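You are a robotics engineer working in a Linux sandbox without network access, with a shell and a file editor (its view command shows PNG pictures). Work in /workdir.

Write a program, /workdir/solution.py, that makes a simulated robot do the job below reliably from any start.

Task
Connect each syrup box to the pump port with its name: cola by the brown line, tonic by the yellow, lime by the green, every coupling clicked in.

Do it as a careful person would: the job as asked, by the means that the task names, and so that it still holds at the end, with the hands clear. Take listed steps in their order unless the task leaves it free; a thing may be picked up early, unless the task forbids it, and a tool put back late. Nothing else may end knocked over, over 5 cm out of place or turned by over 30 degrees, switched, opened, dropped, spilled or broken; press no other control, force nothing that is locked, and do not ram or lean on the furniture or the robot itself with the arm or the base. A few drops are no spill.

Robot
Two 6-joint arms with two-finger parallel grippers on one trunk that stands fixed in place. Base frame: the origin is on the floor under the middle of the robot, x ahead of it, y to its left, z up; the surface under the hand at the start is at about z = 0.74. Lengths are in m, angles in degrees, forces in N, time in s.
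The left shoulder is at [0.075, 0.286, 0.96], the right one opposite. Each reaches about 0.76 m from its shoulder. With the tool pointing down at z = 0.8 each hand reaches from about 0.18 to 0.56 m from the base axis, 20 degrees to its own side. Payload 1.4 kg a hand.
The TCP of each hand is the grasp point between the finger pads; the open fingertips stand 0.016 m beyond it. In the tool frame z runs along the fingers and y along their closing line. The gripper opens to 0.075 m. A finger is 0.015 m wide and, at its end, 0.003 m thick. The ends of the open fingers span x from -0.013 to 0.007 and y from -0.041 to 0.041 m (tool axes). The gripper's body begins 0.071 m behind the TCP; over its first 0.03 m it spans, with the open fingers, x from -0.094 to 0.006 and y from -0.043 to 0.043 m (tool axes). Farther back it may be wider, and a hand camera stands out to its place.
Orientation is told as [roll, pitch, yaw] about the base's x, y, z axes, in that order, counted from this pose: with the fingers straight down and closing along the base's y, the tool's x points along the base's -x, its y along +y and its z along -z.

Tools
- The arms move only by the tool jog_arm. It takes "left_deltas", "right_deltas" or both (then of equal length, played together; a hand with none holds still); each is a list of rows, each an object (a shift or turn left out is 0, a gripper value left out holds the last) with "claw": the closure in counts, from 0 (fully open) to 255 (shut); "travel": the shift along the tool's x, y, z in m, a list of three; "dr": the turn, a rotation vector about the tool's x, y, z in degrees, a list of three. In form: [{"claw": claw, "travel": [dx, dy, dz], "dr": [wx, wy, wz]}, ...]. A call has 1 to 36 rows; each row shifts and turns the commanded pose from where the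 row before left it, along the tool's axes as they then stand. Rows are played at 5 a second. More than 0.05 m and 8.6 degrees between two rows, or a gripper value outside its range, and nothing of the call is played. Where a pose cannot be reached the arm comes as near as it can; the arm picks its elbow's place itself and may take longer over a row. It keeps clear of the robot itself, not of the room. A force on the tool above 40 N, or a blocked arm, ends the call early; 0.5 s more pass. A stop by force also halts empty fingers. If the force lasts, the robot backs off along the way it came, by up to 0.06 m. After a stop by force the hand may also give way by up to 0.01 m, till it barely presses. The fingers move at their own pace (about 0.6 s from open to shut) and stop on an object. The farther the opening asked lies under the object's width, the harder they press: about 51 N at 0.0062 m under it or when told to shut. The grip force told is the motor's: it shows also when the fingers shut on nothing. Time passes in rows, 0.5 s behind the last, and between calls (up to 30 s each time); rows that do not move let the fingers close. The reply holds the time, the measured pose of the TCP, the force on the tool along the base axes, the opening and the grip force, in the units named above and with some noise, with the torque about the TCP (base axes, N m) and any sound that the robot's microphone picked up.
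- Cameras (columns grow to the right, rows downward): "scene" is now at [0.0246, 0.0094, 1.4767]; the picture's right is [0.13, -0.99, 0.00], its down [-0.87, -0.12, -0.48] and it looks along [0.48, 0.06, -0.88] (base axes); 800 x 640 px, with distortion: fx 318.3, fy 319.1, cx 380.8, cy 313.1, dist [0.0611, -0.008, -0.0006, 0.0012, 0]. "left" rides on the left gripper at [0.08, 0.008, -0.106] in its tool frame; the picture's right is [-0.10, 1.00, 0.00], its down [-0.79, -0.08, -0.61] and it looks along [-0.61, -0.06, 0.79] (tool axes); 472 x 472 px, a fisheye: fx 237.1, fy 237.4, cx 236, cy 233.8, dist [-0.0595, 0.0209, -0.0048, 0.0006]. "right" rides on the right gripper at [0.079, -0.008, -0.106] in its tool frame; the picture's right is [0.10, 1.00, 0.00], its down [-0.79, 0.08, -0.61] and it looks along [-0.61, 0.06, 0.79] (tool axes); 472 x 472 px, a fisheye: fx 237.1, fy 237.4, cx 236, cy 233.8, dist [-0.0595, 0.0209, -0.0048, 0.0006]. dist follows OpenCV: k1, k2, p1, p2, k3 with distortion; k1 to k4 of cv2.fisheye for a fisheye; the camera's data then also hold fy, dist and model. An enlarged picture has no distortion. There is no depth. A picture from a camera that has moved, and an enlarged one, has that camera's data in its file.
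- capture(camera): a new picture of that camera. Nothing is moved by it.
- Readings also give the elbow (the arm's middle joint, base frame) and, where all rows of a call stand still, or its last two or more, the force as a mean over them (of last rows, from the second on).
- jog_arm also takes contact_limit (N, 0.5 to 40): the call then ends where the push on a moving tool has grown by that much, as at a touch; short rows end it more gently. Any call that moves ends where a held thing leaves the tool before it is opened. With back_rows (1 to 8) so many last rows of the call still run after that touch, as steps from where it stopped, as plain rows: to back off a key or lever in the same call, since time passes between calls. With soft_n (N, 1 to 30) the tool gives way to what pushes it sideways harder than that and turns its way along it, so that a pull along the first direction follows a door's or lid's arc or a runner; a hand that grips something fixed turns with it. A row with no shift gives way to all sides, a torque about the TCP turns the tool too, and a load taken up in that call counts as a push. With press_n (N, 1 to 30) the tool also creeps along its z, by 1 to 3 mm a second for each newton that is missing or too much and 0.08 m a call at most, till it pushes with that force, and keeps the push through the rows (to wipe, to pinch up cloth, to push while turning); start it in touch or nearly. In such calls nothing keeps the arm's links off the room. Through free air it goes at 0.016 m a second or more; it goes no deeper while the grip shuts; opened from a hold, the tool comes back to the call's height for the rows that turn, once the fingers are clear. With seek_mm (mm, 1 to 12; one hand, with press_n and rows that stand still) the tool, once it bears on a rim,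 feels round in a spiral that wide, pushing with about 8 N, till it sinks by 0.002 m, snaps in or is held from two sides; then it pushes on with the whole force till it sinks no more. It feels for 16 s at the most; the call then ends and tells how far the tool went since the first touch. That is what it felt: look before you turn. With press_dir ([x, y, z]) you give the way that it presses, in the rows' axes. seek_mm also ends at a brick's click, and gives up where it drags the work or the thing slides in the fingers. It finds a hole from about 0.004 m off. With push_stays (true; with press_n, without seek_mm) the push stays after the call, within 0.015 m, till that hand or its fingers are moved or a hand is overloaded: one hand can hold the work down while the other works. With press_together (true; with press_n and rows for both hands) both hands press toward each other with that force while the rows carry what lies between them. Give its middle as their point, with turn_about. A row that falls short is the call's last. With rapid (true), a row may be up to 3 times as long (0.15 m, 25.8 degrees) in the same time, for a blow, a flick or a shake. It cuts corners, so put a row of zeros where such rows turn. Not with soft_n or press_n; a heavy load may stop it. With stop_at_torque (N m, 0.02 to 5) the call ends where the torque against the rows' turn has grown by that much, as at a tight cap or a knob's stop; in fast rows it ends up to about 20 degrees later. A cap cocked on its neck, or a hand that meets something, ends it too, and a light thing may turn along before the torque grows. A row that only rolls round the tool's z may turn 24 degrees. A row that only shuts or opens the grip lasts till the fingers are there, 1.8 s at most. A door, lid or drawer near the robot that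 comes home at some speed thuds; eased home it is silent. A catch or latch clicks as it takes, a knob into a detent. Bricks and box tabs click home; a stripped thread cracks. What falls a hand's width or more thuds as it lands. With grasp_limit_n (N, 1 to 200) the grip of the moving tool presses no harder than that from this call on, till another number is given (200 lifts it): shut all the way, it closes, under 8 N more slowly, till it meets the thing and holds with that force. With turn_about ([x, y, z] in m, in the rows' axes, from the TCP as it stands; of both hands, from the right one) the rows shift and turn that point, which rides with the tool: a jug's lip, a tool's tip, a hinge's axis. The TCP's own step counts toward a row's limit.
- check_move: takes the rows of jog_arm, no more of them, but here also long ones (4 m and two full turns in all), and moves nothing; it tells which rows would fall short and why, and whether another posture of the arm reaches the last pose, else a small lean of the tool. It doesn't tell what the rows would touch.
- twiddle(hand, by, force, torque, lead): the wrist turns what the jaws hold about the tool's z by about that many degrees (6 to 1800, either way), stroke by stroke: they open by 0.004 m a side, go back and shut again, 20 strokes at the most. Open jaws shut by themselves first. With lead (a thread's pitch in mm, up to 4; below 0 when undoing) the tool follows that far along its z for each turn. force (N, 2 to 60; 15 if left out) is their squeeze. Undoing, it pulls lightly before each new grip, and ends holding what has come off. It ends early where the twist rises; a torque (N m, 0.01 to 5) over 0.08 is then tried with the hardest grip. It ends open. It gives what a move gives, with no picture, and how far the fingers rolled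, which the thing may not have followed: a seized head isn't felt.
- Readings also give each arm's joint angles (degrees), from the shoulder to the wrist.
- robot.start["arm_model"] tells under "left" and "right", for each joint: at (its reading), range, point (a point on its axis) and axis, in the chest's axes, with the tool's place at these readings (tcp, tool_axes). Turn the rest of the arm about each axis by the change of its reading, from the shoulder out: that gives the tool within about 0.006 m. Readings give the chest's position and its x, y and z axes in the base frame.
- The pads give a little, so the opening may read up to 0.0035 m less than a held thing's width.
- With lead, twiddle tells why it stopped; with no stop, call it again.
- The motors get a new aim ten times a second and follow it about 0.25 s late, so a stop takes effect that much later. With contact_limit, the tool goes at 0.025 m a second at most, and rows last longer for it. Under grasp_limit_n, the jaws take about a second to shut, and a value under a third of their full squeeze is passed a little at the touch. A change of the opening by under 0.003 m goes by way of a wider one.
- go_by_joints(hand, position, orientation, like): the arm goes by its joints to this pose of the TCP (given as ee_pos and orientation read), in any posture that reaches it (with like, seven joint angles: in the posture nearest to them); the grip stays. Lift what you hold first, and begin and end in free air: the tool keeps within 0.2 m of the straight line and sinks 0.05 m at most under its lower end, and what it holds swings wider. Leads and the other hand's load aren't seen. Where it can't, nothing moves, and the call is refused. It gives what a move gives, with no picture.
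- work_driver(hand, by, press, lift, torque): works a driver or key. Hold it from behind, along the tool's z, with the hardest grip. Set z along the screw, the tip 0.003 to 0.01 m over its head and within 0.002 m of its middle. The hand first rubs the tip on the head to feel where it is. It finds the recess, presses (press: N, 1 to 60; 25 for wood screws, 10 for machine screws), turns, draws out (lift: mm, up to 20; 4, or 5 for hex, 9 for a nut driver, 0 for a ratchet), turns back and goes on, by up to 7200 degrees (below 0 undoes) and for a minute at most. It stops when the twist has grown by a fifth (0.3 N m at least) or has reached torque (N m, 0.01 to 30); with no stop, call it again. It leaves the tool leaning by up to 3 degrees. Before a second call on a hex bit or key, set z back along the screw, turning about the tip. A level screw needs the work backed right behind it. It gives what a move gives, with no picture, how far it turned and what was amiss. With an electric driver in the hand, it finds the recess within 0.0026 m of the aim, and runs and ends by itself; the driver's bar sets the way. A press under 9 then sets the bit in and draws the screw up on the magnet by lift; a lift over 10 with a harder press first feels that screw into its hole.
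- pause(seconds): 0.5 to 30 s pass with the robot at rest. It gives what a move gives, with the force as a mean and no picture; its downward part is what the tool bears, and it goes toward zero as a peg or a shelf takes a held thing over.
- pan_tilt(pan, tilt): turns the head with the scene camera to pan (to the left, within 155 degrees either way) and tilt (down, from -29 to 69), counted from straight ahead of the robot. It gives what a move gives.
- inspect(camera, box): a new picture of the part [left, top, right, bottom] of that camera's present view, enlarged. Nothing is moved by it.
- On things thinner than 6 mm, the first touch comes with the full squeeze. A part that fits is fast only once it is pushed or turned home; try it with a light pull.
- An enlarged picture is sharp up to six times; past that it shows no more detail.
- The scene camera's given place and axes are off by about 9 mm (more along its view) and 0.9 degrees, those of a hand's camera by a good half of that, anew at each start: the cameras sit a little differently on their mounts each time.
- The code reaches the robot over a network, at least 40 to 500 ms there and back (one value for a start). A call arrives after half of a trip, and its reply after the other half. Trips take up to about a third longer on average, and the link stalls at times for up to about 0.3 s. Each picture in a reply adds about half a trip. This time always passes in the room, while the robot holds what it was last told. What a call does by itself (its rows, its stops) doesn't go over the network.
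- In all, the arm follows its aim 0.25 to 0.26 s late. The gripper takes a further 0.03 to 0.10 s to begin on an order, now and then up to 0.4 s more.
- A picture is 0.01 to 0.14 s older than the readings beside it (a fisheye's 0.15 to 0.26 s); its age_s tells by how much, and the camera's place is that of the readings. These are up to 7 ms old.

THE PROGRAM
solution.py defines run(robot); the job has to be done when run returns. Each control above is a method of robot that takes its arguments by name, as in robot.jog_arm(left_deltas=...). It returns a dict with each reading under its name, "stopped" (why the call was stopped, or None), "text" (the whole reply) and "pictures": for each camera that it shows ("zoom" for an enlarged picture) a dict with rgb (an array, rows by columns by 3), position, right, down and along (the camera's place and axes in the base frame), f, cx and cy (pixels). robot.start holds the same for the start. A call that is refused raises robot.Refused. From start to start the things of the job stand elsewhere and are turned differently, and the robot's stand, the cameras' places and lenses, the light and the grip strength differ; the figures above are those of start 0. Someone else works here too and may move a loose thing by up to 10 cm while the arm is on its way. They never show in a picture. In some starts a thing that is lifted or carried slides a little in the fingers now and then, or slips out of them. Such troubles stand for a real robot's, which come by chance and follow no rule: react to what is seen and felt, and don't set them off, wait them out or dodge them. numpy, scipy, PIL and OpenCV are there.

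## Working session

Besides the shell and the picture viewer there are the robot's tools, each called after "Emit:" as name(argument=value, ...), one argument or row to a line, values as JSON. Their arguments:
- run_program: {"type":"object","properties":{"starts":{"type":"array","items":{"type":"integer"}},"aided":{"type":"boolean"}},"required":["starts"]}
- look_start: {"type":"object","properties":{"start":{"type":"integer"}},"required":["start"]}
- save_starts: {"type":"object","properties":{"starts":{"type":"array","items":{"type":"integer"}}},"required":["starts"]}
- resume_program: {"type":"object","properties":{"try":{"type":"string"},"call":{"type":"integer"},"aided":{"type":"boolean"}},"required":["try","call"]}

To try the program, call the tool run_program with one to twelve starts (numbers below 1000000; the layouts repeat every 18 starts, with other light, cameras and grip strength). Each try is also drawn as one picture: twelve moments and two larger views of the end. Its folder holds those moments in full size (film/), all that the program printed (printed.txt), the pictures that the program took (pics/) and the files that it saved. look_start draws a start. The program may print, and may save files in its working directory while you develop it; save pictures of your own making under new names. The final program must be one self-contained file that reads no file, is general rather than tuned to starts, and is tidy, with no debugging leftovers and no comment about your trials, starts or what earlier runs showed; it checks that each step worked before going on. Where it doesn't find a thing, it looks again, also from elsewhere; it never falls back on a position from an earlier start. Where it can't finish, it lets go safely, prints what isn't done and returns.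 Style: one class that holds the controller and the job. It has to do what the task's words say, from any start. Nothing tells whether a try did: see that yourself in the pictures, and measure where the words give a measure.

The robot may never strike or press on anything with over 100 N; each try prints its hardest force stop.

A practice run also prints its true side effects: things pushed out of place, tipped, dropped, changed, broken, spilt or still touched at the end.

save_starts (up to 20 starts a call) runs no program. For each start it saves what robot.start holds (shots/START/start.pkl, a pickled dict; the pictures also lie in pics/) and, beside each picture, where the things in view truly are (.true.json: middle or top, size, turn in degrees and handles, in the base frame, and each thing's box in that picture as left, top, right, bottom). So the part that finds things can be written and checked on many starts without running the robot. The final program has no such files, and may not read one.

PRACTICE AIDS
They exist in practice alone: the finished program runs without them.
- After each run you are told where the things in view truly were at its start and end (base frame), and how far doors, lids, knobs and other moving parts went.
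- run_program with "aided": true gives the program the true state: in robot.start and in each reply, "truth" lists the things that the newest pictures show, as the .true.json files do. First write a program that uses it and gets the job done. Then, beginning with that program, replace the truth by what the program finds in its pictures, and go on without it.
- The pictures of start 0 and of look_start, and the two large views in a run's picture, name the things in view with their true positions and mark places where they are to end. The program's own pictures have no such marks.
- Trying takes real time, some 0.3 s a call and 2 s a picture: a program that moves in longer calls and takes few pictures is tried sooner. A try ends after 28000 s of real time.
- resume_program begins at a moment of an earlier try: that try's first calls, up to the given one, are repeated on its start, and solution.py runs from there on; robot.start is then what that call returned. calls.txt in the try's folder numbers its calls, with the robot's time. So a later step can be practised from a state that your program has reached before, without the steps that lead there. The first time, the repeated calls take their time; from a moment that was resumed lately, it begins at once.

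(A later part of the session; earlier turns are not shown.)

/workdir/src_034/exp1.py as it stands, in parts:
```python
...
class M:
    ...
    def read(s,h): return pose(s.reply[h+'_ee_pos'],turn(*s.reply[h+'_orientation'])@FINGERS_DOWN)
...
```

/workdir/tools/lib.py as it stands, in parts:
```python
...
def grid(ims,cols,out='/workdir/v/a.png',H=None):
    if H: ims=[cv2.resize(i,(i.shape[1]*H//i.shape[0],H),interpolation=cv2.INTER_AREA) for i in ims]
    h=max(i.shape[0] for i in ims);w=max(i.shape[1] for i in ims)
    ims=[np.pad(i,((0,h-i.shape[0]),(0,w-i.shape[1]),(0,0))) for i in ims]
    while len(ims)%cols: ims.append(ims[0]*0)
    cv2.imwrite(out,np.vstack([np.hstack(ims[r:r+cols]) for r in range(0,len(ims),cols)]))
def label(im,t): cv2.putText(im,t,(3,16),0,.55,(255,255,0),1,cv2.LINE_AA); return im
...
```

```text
truly, at the end (base frame, m): green line middle [0.412, -0.041, 0.766]; green coupling middle [0.527, 0.05, 0.782], turned -102.0 degrees; green coupling middle [0.527, -0.171, 0.782], turned -139.0 degrees; brown line middle [0.422, 0.071, 0.758]; brown coupling middle [0.527, 0.259, 0.782], turned -42.0 degrees; brown coupling middle [0.526, -0.091, 0.782], turned 169.0 degrees; yellow line middle [0.431, -0.047, 0.766]; yellow coupling middle [0.527, 0.154, 0.782], turned -73.0 degrees; yellow coupling middle [0.527, -0.25, 0.782], turned -130.0 degrees; teal takeaway box left front ear middle [0.357, 0.423, 0.741], turned to 0.0 degrees (shut 90.0, open 0.0); teal takeaway box left side middle [0.357, 0.528, 0.741], turned to 0.0 degrees (shut 90.0, open 0.0); small green bottle middle [0.315, -0.615, 0.802], turned -14.0 degrees; small purple bottle middle [0.4, -0.615, 0.802], turned 5.0 degrees; teal takeaway box left back ear middle [0.357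, 0.631, 0.741], turned to 0.0 degrees (shut 90.0, open 0.0); teal takeaway box front wall middle [0.455, 0.424, 0.741], turned to -0.0 degrees (shut 90.0, open 0.0); teal takeaway box middle [0.455, 0.528, 0.741], turned 0.0 degrees
truly, parts that move: teal takeaway box left front ear turns from 90 (shut) to 0 (open) degrees: 0 at the start, 0 to 0 on the way, 0 at the end; teal takeaway box inner wall turns from 90 (shut) to 0 (open) degrees: 0 at the start, 0 to 0 on the way, 0 at the end; teal takeaway box left side turns from 90 (shut) to 0 (open) degrees: 0 at the start, 0 to 0 on the way, 0 at the end; teal takeaway box left back ear turns from 90 (shut) to 0 (open) degrees: 0 at the start, 0 to 0 on the way, 0 at the end; teal takeaway box front wall turns from 90 (shut) to 0 (open) degrees: -0 at the start, -0 to -0 on the way, -0 at the end; teal takeaway box wall top turns from 90 (shut) to 0 (open) degrees: 0 at the start, 0 to 0 on the way, 0 at the end; teal takeaway box right front ear turns from 90 (shut) to 0 (open) degrees: 0 at the start, 0 to 0 on the way, 0 at the end
All three lines are connected and every coupling has clicked in.

start 256: the program ran to its end; ended at 303 s after 220 calls; force stops 0; side effects: none; picture: runs/035_start256/film.png
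truly, at the start (base frame, m): green line middle [0.486, 0.04, 0.744]; green coupling middle [0.497, 0.306, 0.749], turned 175.0 degrees; green coupling middle [0.474, -0.225, 0.749], turned 174.0 degrees; brown line middle [0.435, 0.0, 0.744]; brown coupling middle [0.435, 0.266, 0.749], turned 178.0 degrees; brown coupling middle [0.435, -0.266, 0.749], turned 177.0 degrees; yellow line middle [0.371, 0.005, 0.744]; yellow coupling middle [0.397, 0.27, 0.749], turned 171.0 degrees; yellow coupling middle [0.346, -0.26, 0.749], turned 172.0 degrees; syrup pump unit middle [0.616, -0.171, 0.794], turned -89.0 degrees; teal takeaway box left front ear middle [0.357, 0.423, 0.741], turned to 0.0 degrees (shut 90.0, open 0.0); teal takeaway box inner wall middle [0.455, 0.379, 0.741], turned to 0.0 degrees (shut 90.0, open 0.0); lime syrup box middle [0.621, 0.05, 0.786], turned -90.0 degrees; tonic syrup box middle [0.621, 0.155, 0.786], turned -90.0 degrees; teal takeaway box wall top middle [0.455, 0.401, 0.741], turned to 0.0 degrees (shut 90.0, open 0.0)
truly, at the end (base frame, m): green line middle [0.411, -0.037, 0.762]; green coupling middle [0.527, 0.05, 0.782], turned -120.0 degrees; green coupling middle [0.527, -0.171, 0.782], turned -146.0 degrees; brown line middle [0.424, 0.07, 0.758]; brown coupling middle [0.527, 0.26, 0.782], turned -57.0 degrees; brown coupling middle [0.527, -0.091, 0.782], turned 168.0 degrees; yellow line middle [0.431, -0.047, 0.764]; yellow coupling middle [0.527, 0.154, 0.782], turned -65.0 degrees; yellow coupling middle [0.527, -0.249, 0.782], turned -119.0 degrees; teal takeaway box left front ear middle [0.357, 0.423, 0.741], turned to 0.0 degrees (shut 90.0, open 0.0); teal takeaway box left side middle [0.357, 0.528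, 0.741], turned to 0.0 degrees (shut 90.0, open 0.0); small green bottle middle [0.315, -0.615, 0.802], turned -14.0 degrees; small purple bottle middle [0.4, -0.615, 0.802], turned 5.0 degrees; teal takeaway box front wall middle [0.455, 0.424, 0.741], turned to -0.0 degrees (shut 90.0, open 0.0); teal takeaway box wall top middle [0.455, 0.401, 0.741], turned to 0.0 degrees (shut 90.0, open 0.0); teal takeaway box left back ear middle [0.357, 0.631, 0.741], turned to 0.0 degrees (shut 90.0, open 0.0)
truly, parts that move: teal takeaway box left front ear turns from 90 (shut) to 0 (open) degrees: 0 at the start, 0 to 0 on the way, 0 at the end; teal takeaway box inner wall turns from 90 (shut) to 0 (open) degrees: 0 at the start, 0 to 0 on the way, 0 at the end; teal takeaway box wall top turns from 90 (shut) to 0 (open) degrees: 0 at the start, 0 to 0 on the way, 0 at the end; teal takeaway box left side turns from 90 (shut) to 0 (open) degrees: 0 at the start, 0 to 0 on the way, 0 at the end; teal takeaway box front wall turns from 90 (shut) to 0 (open) degrees: -0 at the start, -0 to -0 on the way, -0 at the end; teal takeaway box left back ear turns from 90 (shut) to 0 (open) degrees: 0 at the start, 0 to 0 on the way, 0 at the end; teal takeaway box right front ear turns from 90 (shut) to 0 (open) degrees: 0 at the start, 0 to 0 on the way, 0 at the end
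All three lines are connected and every coupling has clicked in.

start 257: the program ran to its end; ended at 335 s after 219 calls; force stops 0; side effects: none; picture: runs/035_start257/film.png
truly, at the start (base frame, m): green line middle [0.423, 0.046, 0.744]; green coupling middle [0.425, 0.312, 0.749], turned 177.0 degrees; green coupling middle [0.42, -0.22, 0.749], turned 176.0 degrees; brown line middle [0.375, 0.055, 0.744]; brown coupling middle [0.374, 0.321, 0.749], turned 177.0 degrees; brown coupling middle [0.376, -0.211, 0.749], turned 177.0 degrees; yellow line middle [0.282, 0.031, 0.744]; yellow coupling middle [0.304, 0.296, 0.749], turned 172.0 degrees; yellow coupling middle [0.259, -0.234, 0.749], turned 173.0 degrees; syrup pump unit middle [0.537, -0.109, 0.794], turned -90.0 degrees; lime syrup box middle [0.571, 0.1, 0.786], turned -90.0 degrees; tonic syrup box middle [0.571, 0.205, 0.786], turned -90.0 degrees; cola syrup box middle [0.566, 0.311, 0.786], turned -90.0 degrees
truly, at the end (base frame, m): green line middle [0.357, 0.024, 0.76]; green coupling middle [0.476, 0.1, 0.782], turned 89.0 degrees; green coupling middle [0.477, -0.119, 0.782], turned -171.0 degrees; brown line middle [0.371, 0.12, 0.759]; brown coupling middle [0.477, 0.31, 0.782], turned -95.0 degrees; brown coupling middle [0.476, -0.039, 0.782], turned 157.0 degrees; yellow line middle [0.385, 0.001, 0.773]; yellow coupling middle [0.477, 0.204, 0.782], turned -44.0 degrees; yellow coupling middle [0.476, -0.198, 0.782], turned -14.0 degrees; small green bottle middle [0.265, -0.565, 0.802], turned -14.0 degrees; teal takeaway box left front ear middle [0.307, 0.473, 0.741], turned to 0.0 degrees (shut 90.0, open 0.0); small purple bottle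 middle [0.35, -0.565, 0.802], turned 5.0 degrees; teal takeaway box left side middle [0.307, 0.578, 0.741], turned to 0.0 degrees (shut 90.0, open 0.0); teal takeaway box wall top middle [0.405, 0.451, 0.741], turned to 0.0 degrees (shut 90.0, open 0.0); teal takeaway box front wall middle [0.405, 0.474, 0.741], turned to -0.0 degrees (shut 90.0, open 0.0); teal takeaway box inner wall middle [0.405, 0.429, 0.741], turned to 0.0 degrees (shut 90.0, open 0.0)
truly, parts that move: teal takeaway box left front ear turns from 90 (shut) to 0 (open) degrees: 0 at the start, 0 to 0 on the way, 0 at the end; teal takeaway box left side turns from 90 (shut) to 0 (open) degrees: 0 at the start, 0 to 0 on the way, 0 at the end; teal takeaway box wall top turns from 90 (shut) to 0 (open) degrees: 0 at the start, 0 to 0 on the way, 0 at the end; teal takeaway box inner wall turns from 90 (shut) to 0 (open) degrees: 0 at the start, 0 to 0 on the way, 0 at the end; teal takeaway box front wall turns from 90 (shut) to 0 (open) degrees: -0 at the start, -0 to -0 on the way, -0 at the end; teal takeaway box right front ear turns from 90 (shut) to 0 (open) degrees: 0 at the start, 0 to 0 on the way, 0 at the end
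All three lines are connected and every coupling has clicked in.

start 258: the program ran to its end; ended at 386 s after 213 calls; force stops 0; side effects: none; picture: runs/035_start258/film.png
truly, at the start (base frame, m): green line middle [0.428, 0.033, 0.744]; green coupling middle [0.434, 0.299, 0.749], turned 176.0 degrees; green coupling middle [0.421, -0.233, 0.749], turned 176.0 degrees; brown line middle [0.378, 0.033, 0.744]; brown coupling middle [0.375, 0.299, 0.749], turned 178.0 degrees; brown coupling middle [0.382, -0.233, 0.749], turned 178.0 degrees; yellow line middle [0.288, 0.031, 0.744]; yellow coupling middle [0.292, 0.296, 0.749], turned 176.0 degrees; yellow coupling middle [0.284, -0.236, 0.749], turned 176.0 degrees; small green bottle middle [0.265, -0.565, 0.802], turned -14.0 degrees; small purple bottle middle [0.35, -0.565, 0.802], turned 5.0 degrees; small blue bottle middle [0.265, -0.675, 0.802], turned -7.0 degrees; small orange bottle middle [0.35, -0.675, 0.802], turned 9.0 degrees; lime syrup box middle [0.571, 0.1, 0.786], turned -90.0 degrees; tonic syrup box middle [0.571, 0.205, 0.786], turned -90.0 degrees; bitters stand middle [0.565, -0.605, 0.76], turned 0.0 degrees
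truly, at the end (base frame, m): green line middle [0.359, 0.016, 0.762]; green coupling middle [0.477, 0.1, 0.782], turned -112.0 degrees; green coupling middle [0.477, -0.126, 0.782], turned -149.0 degrees; brown line middle [0.377, 0.115, 0.76]; brown coupling middle [0.477, 0.31, 0.782], turned -78.0 degrees; brown coupling middle [0.477, -0.046, 0.782], turned -120.0 degrees; yellow line middle [0.384, -0.001, 0.763]; yellow coupling middle [0.477, 0.204, 0.782], turned -75.0 degrees; yellow coupling middle [0.477, -0.204, 0.782], turned 161.0 degrees; small green bottle middle [0.265, -0.565, 0.802], turned -14.0 degrees; teal takeaway box left front ear middle [0.307, 0.473, 0.741], turned to 0.0 degrees (shut 90.0, open 0.0); small purple bottle middle [0.35, -0.565, 0.802], turned 5.0 degrees; teal takeaway box left side middle [0.307, 0.578, 0.741], turned to 0.0 degrees (shut 90.0, open 0.0); teal takeaway box wall top middle [0.405, 0.451, 0.741], turned to 0.0 degrees (shut 90.0, open 0.0); teal takeaway box inner wall middle [0.405, 0.429, 0.741], turned to 0.0 degrees (shut 90.0, open 0.0); teal takeaway box front wall middle [0.405, 0.474, 0.741], turned to -0.0 degrees (shut 90.0, open 0.0)
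truly, parts that move: teal takeaway box left front ear turns from 90 (shut) to 0 (open) degrees: 0 at the start, 0 to 0 on the way, 0 at the end; teal takeaway box left side turns from 90 (shut) to 0 (open) degrees: 0 at the start, 0 to 0 on the way, 0 at the end; teal takeaway box wall top turns from 90 (shut) to 0 (open) degrees: 0 at the start, 0 to 0 on the way, 0 at the end; teal takeaway box inner wall turns from 90 (shut) to 0 (open) degrees: 0 at the start, 0 to 0 on the way, 0 at the end; teal takeaway box front wall turns from 90 (shut) to 0 (open) degrees: -0 at the start, -0 to -0 on the way, -0 at the end; teal takeaway box right front ear turns from 90 (shut) to 0 (open) degrees: 0 at the start, 0 to 0 on the way, 0 at the end
All three lines are connected and every coupling has clicked in.

start 259: the program ran to its end; ended at 330 s after 211 calls; force stops 0; side effects: none; picture: runs/035_start259/film.png
truly, at the start (base frame, m): green line middle [0.429, 0.061, 0.744]; green coupling middle [0.429, 0.327, 0.749], turned 177.0 degrees; green coupling middle [0.428, -0.205, 0.749], turned 177.0 degrees; brown line middle [0.385, 0.064, 0.744]; brown coupling middle [0.384, 0.33, 0.749], turned 177.0 degrees; brown coupling middle [0.386, -0.202, 0.749], turned 177.0 degrees; yellow line middle [0.301, 0.054, 0.744]; yellow coupling middle [0.321, 0.319, 0.749], turned 172.0 degrees; yellow coupling middle [0.28, -0.211, 0.749], turned 173.0 degrees; small green bottle middle [0.265, -0.565, 0.802], turned -14.0 degrees; small purple bottle middle [0.35, -0.565, 0.802], turned 5.0 degrees; small blue bottle middle [0.265, -0.675, 0.802], turned -7.0 degrees; small orange bottle middle [0.35, -0.675, 0.802], turned 9.0 degrees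; lime syrup box middle [0.571, 0.1, 0.786], turned -90.0 degrees; tonic syrup box middle [0.571, 0.205, 0.786], turned -90.0 degrees; cola syrup box middle [0.571, 0.31, 0.786], turned -90.0 degrees
truly, at the end (base frame, m): green line middle [0.356, 0.035, 0.761]; green coupling middle [0.477, 0.1, 0.782], turned -99.0 degrees; green coupling middle [0.477, -0.1, 0.782], turned -156.0 degrees; brown line middle [0.365, 0.129, 0.759]; brown coupling middle [0.477, 0.309, 0.782], turned -67.0 degrees; brown coupling middle [0.476, -0.02, 0.782], turned 156.0 degrees; yellow line middle [0.377, 0.011, 0.772]; yellow coupling middle [0.477, 0.204, 0.782], turned -88.0 degrees; yellow coupling middle [0.476, -0.179, 0.782], turned 34.0 degrees; small green bottle middle [0.265, -0.565, 0.802], turned -14.0 degrees; teal takeaway box left front ear middle [0.307, 0.473, 0.741], turned to 0.0 degrees (shut 90.0, open 0.0); small purple bottle middle [0.35, -0.565, 0.802], turned 5.0 degrees; teal takeaway box left side middle [0.307, 0.578, 0.741], turned to 0.0 degrees (shut 90.0, open 0.0); teal takeaway box wall top middle [0.405, 0.451, 0.741], turned to 0.0 degrees (shut 90.0, open 0.0); teal takeaway box front wall middle [0.405, 0.474, 0.741], turned to -0.0 degrees (shut 90.0, open 0.0); teal takeaway box inner wall middle [0.405, 0.429, 0.741], turned to 0.0 degrees (shut 90.0, open 0.0)
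truly, parts that move: teal takeaway box left front ear turns from 90 (shut) to 0 (open) degrees: 0 at the start, 0 to 0 on the way, 0 at the end; teal takeaway box left side turns from 90 (shut) to 0 (open) degrees: 0 at the start, 0 to 0 on the way, 0 at the end; teal takeaway box wall top turns from 90 (shut) to 0 (open) degrees: 0 at the start, 0 to 0 on the way, 0 at the end; teal takeaway box front wall turns from 90 (shut) to 0 (open) degrees: -0 at the start, -0 to -0 on the way, -0 at the end; teal takeaway box inner wall turns from 90 (shut) to 0 (open) degrees: 0 at the start, 0 to 0 on the way, 0 at the end; teal takeaway box right front ear turns from 90 (shut) to 0 (open) degrees: 0 at the start, 0 to 0 on the way, 0 at the end; teal takeaway box left back ear turns from 90 (shut) to 0 (open) degrees: 0 at the start, 0 to 0 on the way, 0 at the end
All three lines are connected and every coupling has clicked in.

start 260: the program ran to its end; ended at 292 s after 223 calls; force stops 0; side effects: none; picture: runs/035_start260/film.png
truly, at the start (base frame, m): green line middle [0.478, 0.03, 0.744]; green coupling middle [0.48, 0.296, 0.749], turned 177.0 degrees; green coupling middle [0.476, -0.236, 0.749], turned 176.0 degrees; brown line middle [0.431, 0.074, 0.744]; brown coupling middle [0.438, 0.34, 0.749], turned 176.0 degrees; brown coupling middle [0.424, -0.192, 0.749], turned 175.0 degrees; yellow line middle [0.366, 0.039, 0.744]; yellow coupling middle [0.391, 0.304, 0.749], turned 171.0 degrees; yellow coupling middle [0.34, -0.226, 0.749], turned 172.0 degrees; small green bottle middle [0.315, -0.565, 0.802], turned -14.0 degrees; small purple bottle middle [0.4, -0.565, 0.802], turned 5.0 degrees; small blue bottle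 middle [0.315, -0.675, 0.802], turned -7.0 degrees; small orange bottle middle [0.4, -0.675, 0.802], turned 9.0 degrees; lime syrup box middle [0.621, 0.1, 0.786], turned -90.0 degrees; tonic syrup box middle [0.621, 0.205, 0.786], turned -90.0 degrees; teal takeaway box inner wall middle [0.455, 0.429, 0.741], turned to 0.0 degrees (shut 90.0, open 0.0)
truly, at the end (base frame, m): green line middle [0.412, 0.011, 0.762]; green coupling middle [0.527, 0.1, 0.782], turned -70.0 degrees; green coupling middle [0.527, -0.136, 0.782], turned -121.0 degrees; brown line middle [0.431, 0.111, 0.76]; brown coupling middle [0.527, 0.309, 0.782], turned -28.0 degrees; brown coupling middle [0.526, -0.056, 0.782], turned -116.0 degrees; yellow line middle [0.436, -0.005, 0.764]; yellow coupling middle [0.527, 0.204, 0.782], turned -50.0 degrees; yellow coupling middle [0.526, -0.214, 0.782], turned -101.0 degrees; small green bottle middle [0.315, -0.565, 0.802], turned -14.0 degrees; teal takeaway box left front ear middle [0.357, 0.473, 0.741], turned to 0.0 degrees (shut 90.0, open 0.0); small purple bottle middle [0.4, -0.565, 0.802], turned 5.0 degrees; teal takeaway box left side middle [0.357, 0.578, 0.741], turned to 0.0 degrees (shut 90.0, open 0.0); teal takeaway box wall top middle [0.455, 0.451, 0.741], turned to 0.0 degrees (shut 90.0, open 0.0); teal takeaway box front wall middle [0.455, 0.474, 0.741], turned to -0.0 degrees (shut 90.0, open 0.0); teal takeaway box inner wall middle [0.455, 0.429, 0.741], turned to 0.0 degrees (shut 90.0, open 0.0)
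truly, parts that move: teal takeaway box inner wall turns from 90 (shut) to 0 (open) degrees: 0 at the start, 0 to 0 on the way, 0 at the end; teal takeaway box left front ear turns from 90 (shut) to 0 (open) degrees: 0 at the start, 0 to 0 on the way, 0 at the end; teal takeaway box left side turns from 90 (shut) to 0 (open) degrees: 0 at the start, 0 to 0 on the way, 0 at the end; teal takeaway box wall top turns from 90 (shut) to 0 (open) degrees: 0 at the start, 0 to 0 on the way, 0 at the end; teal takeaway box front wall turns from 90 (shut) to 0 (open) degrees: -0 at the start, -0 to -0 on the way, -0 at the end; teal takeaway box left back ear turns from 90 (shut) to 0 (open) degrees: 0 at the start, 0 to 0 on the way, 0 at the end; teal takeaway box right front ear turns from 90 (shut) to 0 (open) degrees: 0 at the start, 0 to 0 on the way, 0 at the end
All three lines are connected and every coupling has clicked in.

start 261: the program ran to its end; ended at 352 s after 254 calls; force stops 0; side effects: none; picture: runs/035_start261/film.png
truly, at the start (base frame, m): green line middle [0.447, 0.146, 0.744]; green coupling middle [0.453, 0.412, 0.749], turned 176.0 degrees; green coupling middle [0.441, -0.12, 0.749], turned 176.0 degrees; brown line middle [0.387, 0.18, 0.744]; brown coupling middle [0.375, 0.446, 0.749], turned 180.0 degrees; brown coupling middle [0.4, -0.086, 0.749], turned 180.0 degrees; yellow line middle [0.339, 0.169, 0.744]; yellow coupling middle [0.336, 0.435, 0.749], turned 177.0 degrees; yellow coupling middle [0.341, -0.097, 0.749], turned 178.0 degrees; small green bottle middle [0.265, -0.465, 0.802], turned -14.0 degrees; small purple bottle middle [0.35, -0.465, 0.802], turned 5.0 degrees; small blue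 bottle middle [0.265, -0.575, 0.802], turned -7.0 degrees; small orange bottle middle [0.35, -0.575, 0.802], turned 9.0 degrees; teal takeaway box left front ear middle [0.307, 0.573, 0.741], turned to 0.0 degrees (shut 90.0, open 0.0); teal takeaway box inner wall middle [0.405, 0.529, 0.741], turned to 0.0 degrees (shut 90.0, open 0.0); teal takeaway box wall top middle [0.405, 0.551, 0.741], turned to 0.0 degrees (shut 90.0, open 0.0)
truly, at the end (base frame, m): green line middle [0.358, 0.133, 0.762]; green coupling middle [0.477, 0.2, 0.782], turned -105.0 degrees; green coupling middle [0.477, -0.007, 0.782], turned -119.0 degrees; brown line middle [0.368, 0.23, 0.759]; brown coupling middle [0.477, 0.41, 0.782], turned -32.0 degrees; brown coupling middle [0.477, 0.073, 0.782], turned -164.0 degrees; yellow line middle [0.378, 0.108, 0.762]; yellow coupling middle [0.477, 0.304, 0.782], turned -51.0 degrees; yellow coupling middle [0.476, -0.086, 0.782], turned -109.0 degrees; small green bottle middle [0.265, -0.465, 0.802], turned -14.0 degrees; small purple bottle middle [0.35, -0.465, 0.802], turned 5.0 degrees; small blue bottle middle [0.265, -0.575, 0.802], turned -7.0 degrees; small orange bottle middle [0.35, -0.575, 0.802], turned 9.0 degrees; teal takeaway box left front ear middle [0.307, 0.573, 0.741], turned to -0.0 degrees (shut 90.0, open 0.0); teal takeaway box inner wall middle [0.405, 0.529, 0.741], turned to 0.0 degrees (shut 90.0, open 0.0); teal takeaway box wall top middle [0.405, 0.551, 0.741], turned to 0.0 degrees (shut 90.0, open 0.0)
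truly, parts that move: teal takeaway box left front ear turns from 90 (shut) to 0 (open) degrees: 0 at the start, 0 to 0 on the way, -0 at the end; teal takeaway box inner wall turns from 90 (shut) to 0 (open) degrees: 0 at the start, 0 to 0 on the way, 0 at the end; teal takeaway box wall top turns from 90 (shut) to 0 (open) degrees: 0 at the start, 0 to 0 on the way, 0 at the end; teal takeaway box front wall turns from 90 (shut) to 0 (open) degrees: -0 at the start, -0 to -0 on the way, -0 at the end; teal takeaway box left side turns from 90 (shut) to 0 (open) degrees: 0 at the start, 0 to 0 on the way, 0 at the end; teal takeaway box right front ear turns from 90 (shut) to 0 (open) degrees: -0 at the start, -0 to -0 on the way, -0 at the end
LIME box: the coupling was not where it had been seen
All three lines are connected and every coupling has clicked in.

start 262: the program ran to its end; ended at 282 s after 216 calls; force stops 0; side effects: none; picture: runs/035_start262/film.png
truly, at the start (base frame, m): green line middle [0.472, 0.043, 0.744]; green coupling middle [0.473, 0.309, 0.749], turned 177.0 degrees; green coupling middle [0.471, -0.223, 0.749], turned 177.0 degrees; brown line middle [0.435, 0.05, 0.744]; brown coupling middle [0.435, 0.316, 0.749], turned 178.0 degrees; brown coupling middle [0.435, -0.216, 0.749], turned 177.0 degrees; yellow line middle [0.363, 0.071, 0.744]; yellow coupling middle [0.33, 0.334, 0.749], turned -176.0 degrees; yellow coupling middle [0.396, -0.194, 0.749], turned -175.0 degrees; small green bottle middle [0.315, -0.565, 0.802], turned -14.0 degrees; small purple bottle middle [0.4, -0.565, 0.802], turned 5.0 degrees; small blue bottle middle [0.315, -0.675, 0.802], turned -7.0 degrees; small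 orange bottle middle [0.4, -0.675, 0.802], turned 9.0 degrees; lime syrup box middle [0.621, 0.1, 0.786], turned -90.0 degrees; tonic syrup box middle [0.621, 0.205, 0.786], turned -90.0 degrees; teal takeaway box inner wall middle [0.455, 0.429, 0.741], turned to 0.0 degrees (shut 90.0, open 0.0)
truly, at the end (base frame, m): green line middle [0.409, 0.02, 0.762]; green coupling middle [0.527, 0.1, 0.782], turned -136.0 degrees; green coupling middle [0.527, -0.119, 0.782], turned -131.0 degrees; brown line middle [0.424, 0.119, 0.759]; brown coupling middle [0.527, 0.309, 0.782], turned -103.0 degrees; brown coupling middle [0.527, -0.04, 0.782], turned -109.0 degrees; yellow line middle [0.43, 0.003, 0.763]; yellow coupling middle [0.527, 0.204, 0.782], turned -47.0 degrees; yellow coupling middle [0.526, -0.198, 0.782], turned -103.0 degrees; small green bottle middle [0.315, -0.565, 0.802], turned -14.0 degrees; teal takeaway box left front ear middle [0.357, 0.473, 0.741], turned to 0.0 degrees (shut 90.0, open 0.0); small purple bottle middle [0.4, -0.565, 0.802], turned 5.0 degrees; teal takeaway box left side middle [0.357, 0.578, 0.741], turned to 0.0 degrees (shut 90.0, open 0.0); teal takeaway box wall top middle [0.455, 0.451, 0.741], turned to 0.0 degrees (shut 90.0, open 0.0); teal takeaway box front wall middle [0.455, 0.474, 0.741], turned to -0.0 degrees (shut 90.0, open 0.0); teal takeaway box inner wall middle [0.455, 0.429, 0.741], turned to 0.0 degrees (shut 90.0, open 0.0)
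truly, parts that move: teal takeaway box inner wall turns from 90 (shut) to 0 (open) degrees: 0 at the start, 0 to 0 on the way, 0 at the end; teal takeaway box left front ear turns from 90 (shut) to 0 (open) degrees: 0 at the start, 0 to 0 on the way, 0 at the end; teal takeaway box left side turns from 90 (shut) to 0 (open) degrees: 0 at the start, 0 to 0 on the way, 0 at the end; teal takeaway box wall top turns from 90 (shut) to 0 (open) degrees: 0 at the start, 0 to 0 on the way, 0 at the end; teal takeaway box front wall turns from 90 (shut) to 0 (open) degrees: -0 at the start, -0 to -0 on the way, -0 at the end; teal takeaway box left back ear turns from 90 (shut) to 0 (open) degrees: 0 at the start, 0 to 0 on the way, 0 at the end; teal takeaway box right front ear turns from 90 (shut) to 0 (open) degrees: 0 at the start, 0 to 0 on the way, 0 at the end
All three lines are connected and every coupling has clicked in.

start 263: the program ran to its end; ended at 311 s after 230 calls; force stops 0; side effects: none; picture: runs/035_start263/film.png
truly, at the start (base frame, m): green line middle [0.497, 0.038, 0.744]; green coupling middle [0.513, 0.304, 0.749], turned 174.0 degrees; green coupling middle [0.482, -0.227, 0.749], turned 174.0 degrees; brown line middle [0.445, 0.013, 0.744]; brown coupling middle [0.447, 0.28, 0.749], turned 177.0 degrees; brown coupling middle [0.444, -0.252, 0.749], turned 176.0 degrees; yellow line middle [0.357, 0.026, 0.744]; yellow coupling middle [0.381, 0.291, 0.749], turned 172.0 degrees; yellow coupling middle [0.332, -0.239, 0.749], turned 172.0 degrees; small green bottle middle [0.315, -0.615, 0.802], turned -14.0 degrees; small purple bottle middle [0.4, -0.615, 0.802], turned 5.0 degrees; small blue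 bottle middle [0.315, -0.725, 0.802], turned -7.0 degrees; small orange bottle middle [0.4, -0.725, 0.802], turned 9.0 degrees; lime syrup box middle [0.621, 0.05, 0.786], turned -90.0 degrees; teal takeaway box left front ear middle [0.357, 0.423, 0.741], turned to 0.0 degrees (shut 90.0, open 0.0); tonic syrup box middle [0.621, 0.155, 0.786], turned -90.0 degrees
truly, at the end (base frame, m): green line middle [0.412, -0.039, 0.761]; green coupling middle [0.527, 0.05, 0.782], turned -115.0 degrees; green coupling middle [0.526, -0.187, 0.782], turned 171.0 degrees; brown line middle [0.432, 0.061, 0.759]; brown coupling middle [0.527, 0.259, 0.782], turned -39.0 degrees; brown coupling middle [0.526, -0.108, 0.782], turned -126.0 degrees; yellow line middle [0.436, -0.056, 0.764]; yellow coupling middle [0.527, 0.154, 0.782], turned -55.0 degrees; yellow coupling middle [0.525, -0.266, 0.782], turned -123.0 degrees; teal takeaway box left front ear middle [0.357, 0.423, 0.741], turned to 0.0 degrees (shut 90.0, open 0.0); teal takeaway box left side middle [0.357, 0.528, 0.741], turned to 0.0 degrees (shut 90.0, open 0.0); small green bottle middle [0.315, -0.615, 0.802], turned -14.0 degrees; small purple bottle middle [0.4, -0.615, 0.802], turned 5.0 degrees; teal takeaway box front wall middle [0.455, 0.424, 0.741], turned to -0.0 degrees (shut 90.0, open 0.0); teal takeaway box wall top middle [0.455, 0.401, 0.741], turned to 0.0 degrees (shut 90.0, open 0.0); teal takeaway box left back ear middle [0.357, 0.631, 0.741], turned to 0.0 degrees (shut 90.0, open 0.0)
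truly, parts that move: teal takeaway box left front ear turns from 90 (shut) to 0 (open) degrees: 0 at the start, 0 to 0 on the way, 0 at the end; teal takeaway box left side turns from 90 (shut) to 0 (open) degrees: 0 at the start, 0 to 0 on the way, 0 at the end; teal takeaway box front wall turns from 90 (shut) to 0 (open) degrees: -0 at the start, -0 to -0 on the way, -0 at the end; teal takeaway box wall top turns from 90 (shut) to 0 (open) degrees: 0 at the start, 0 to 0 on the way, 0 at the end; teal takeaway box left back ear turns from 90 (shut) to 0 (open) degrees: 0 at the start, 0 to 0 on the way, 0 at the end; teal takeaway box inner wall turns from 90 (shut) to 0 (open) degrees: 0 at the start, 0 to 0 on the way, 0 at the end; teal takeaway box right front ear turns from 90 (shut) to 0 (open) degrees: 0 at the start, 0 to 0 on the way, 0 at the end
All three lines are connected and every coupling has clicked in.
```

```bash
cd /workdir && md5sum solution.py runs/035_start252/solution.py && python3 - <<'E'
exec(open('tools/lib.py').read())
ims=[]
for s in range(252,264):
    f=sorted(glob.glob(f'runs/035_start{s}/pics/*_zoom.png'))[-2:]
    a,b=[cv2.imread(x) for x in f]
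    im=np.hstack([cv2.resize(i[160:520],(400,180),interpolation=cv2.INTER_AREA) for i in (a,b)])
    ims.append(label(im,str(s)))
grid(ims,2)
E
ls runs/035_start261/pics | grep png | sed 's/_zoom.png//' | tr '\n' ' '
```

```text
e1e3f4794a3b1ff06fec46c7feb0a871  solution.py
e1e3f4794a3b1ff06fec46c7feb0a871  runs/035_start252/solution.py
000_left.png 000_right.png 000_scene.png 004_scene.png 005 006 007 008 009 013 015 018 020 022 026 029 031 035 037 053 054 056 059 062 064 067 069 071 074 078 080 083 086 089 104 106 107 111 113 115 118 121 122 123 127 129 131 133 142 143 144 148 150 152 154 158 160 162 165 179 180 181 185 187 189 192 194 196 199 202 204 206 219 220 221 225 227 229 231 234 237 239 241 255 256 257 260 263 265 267 270 272 274 277 290 291 
```

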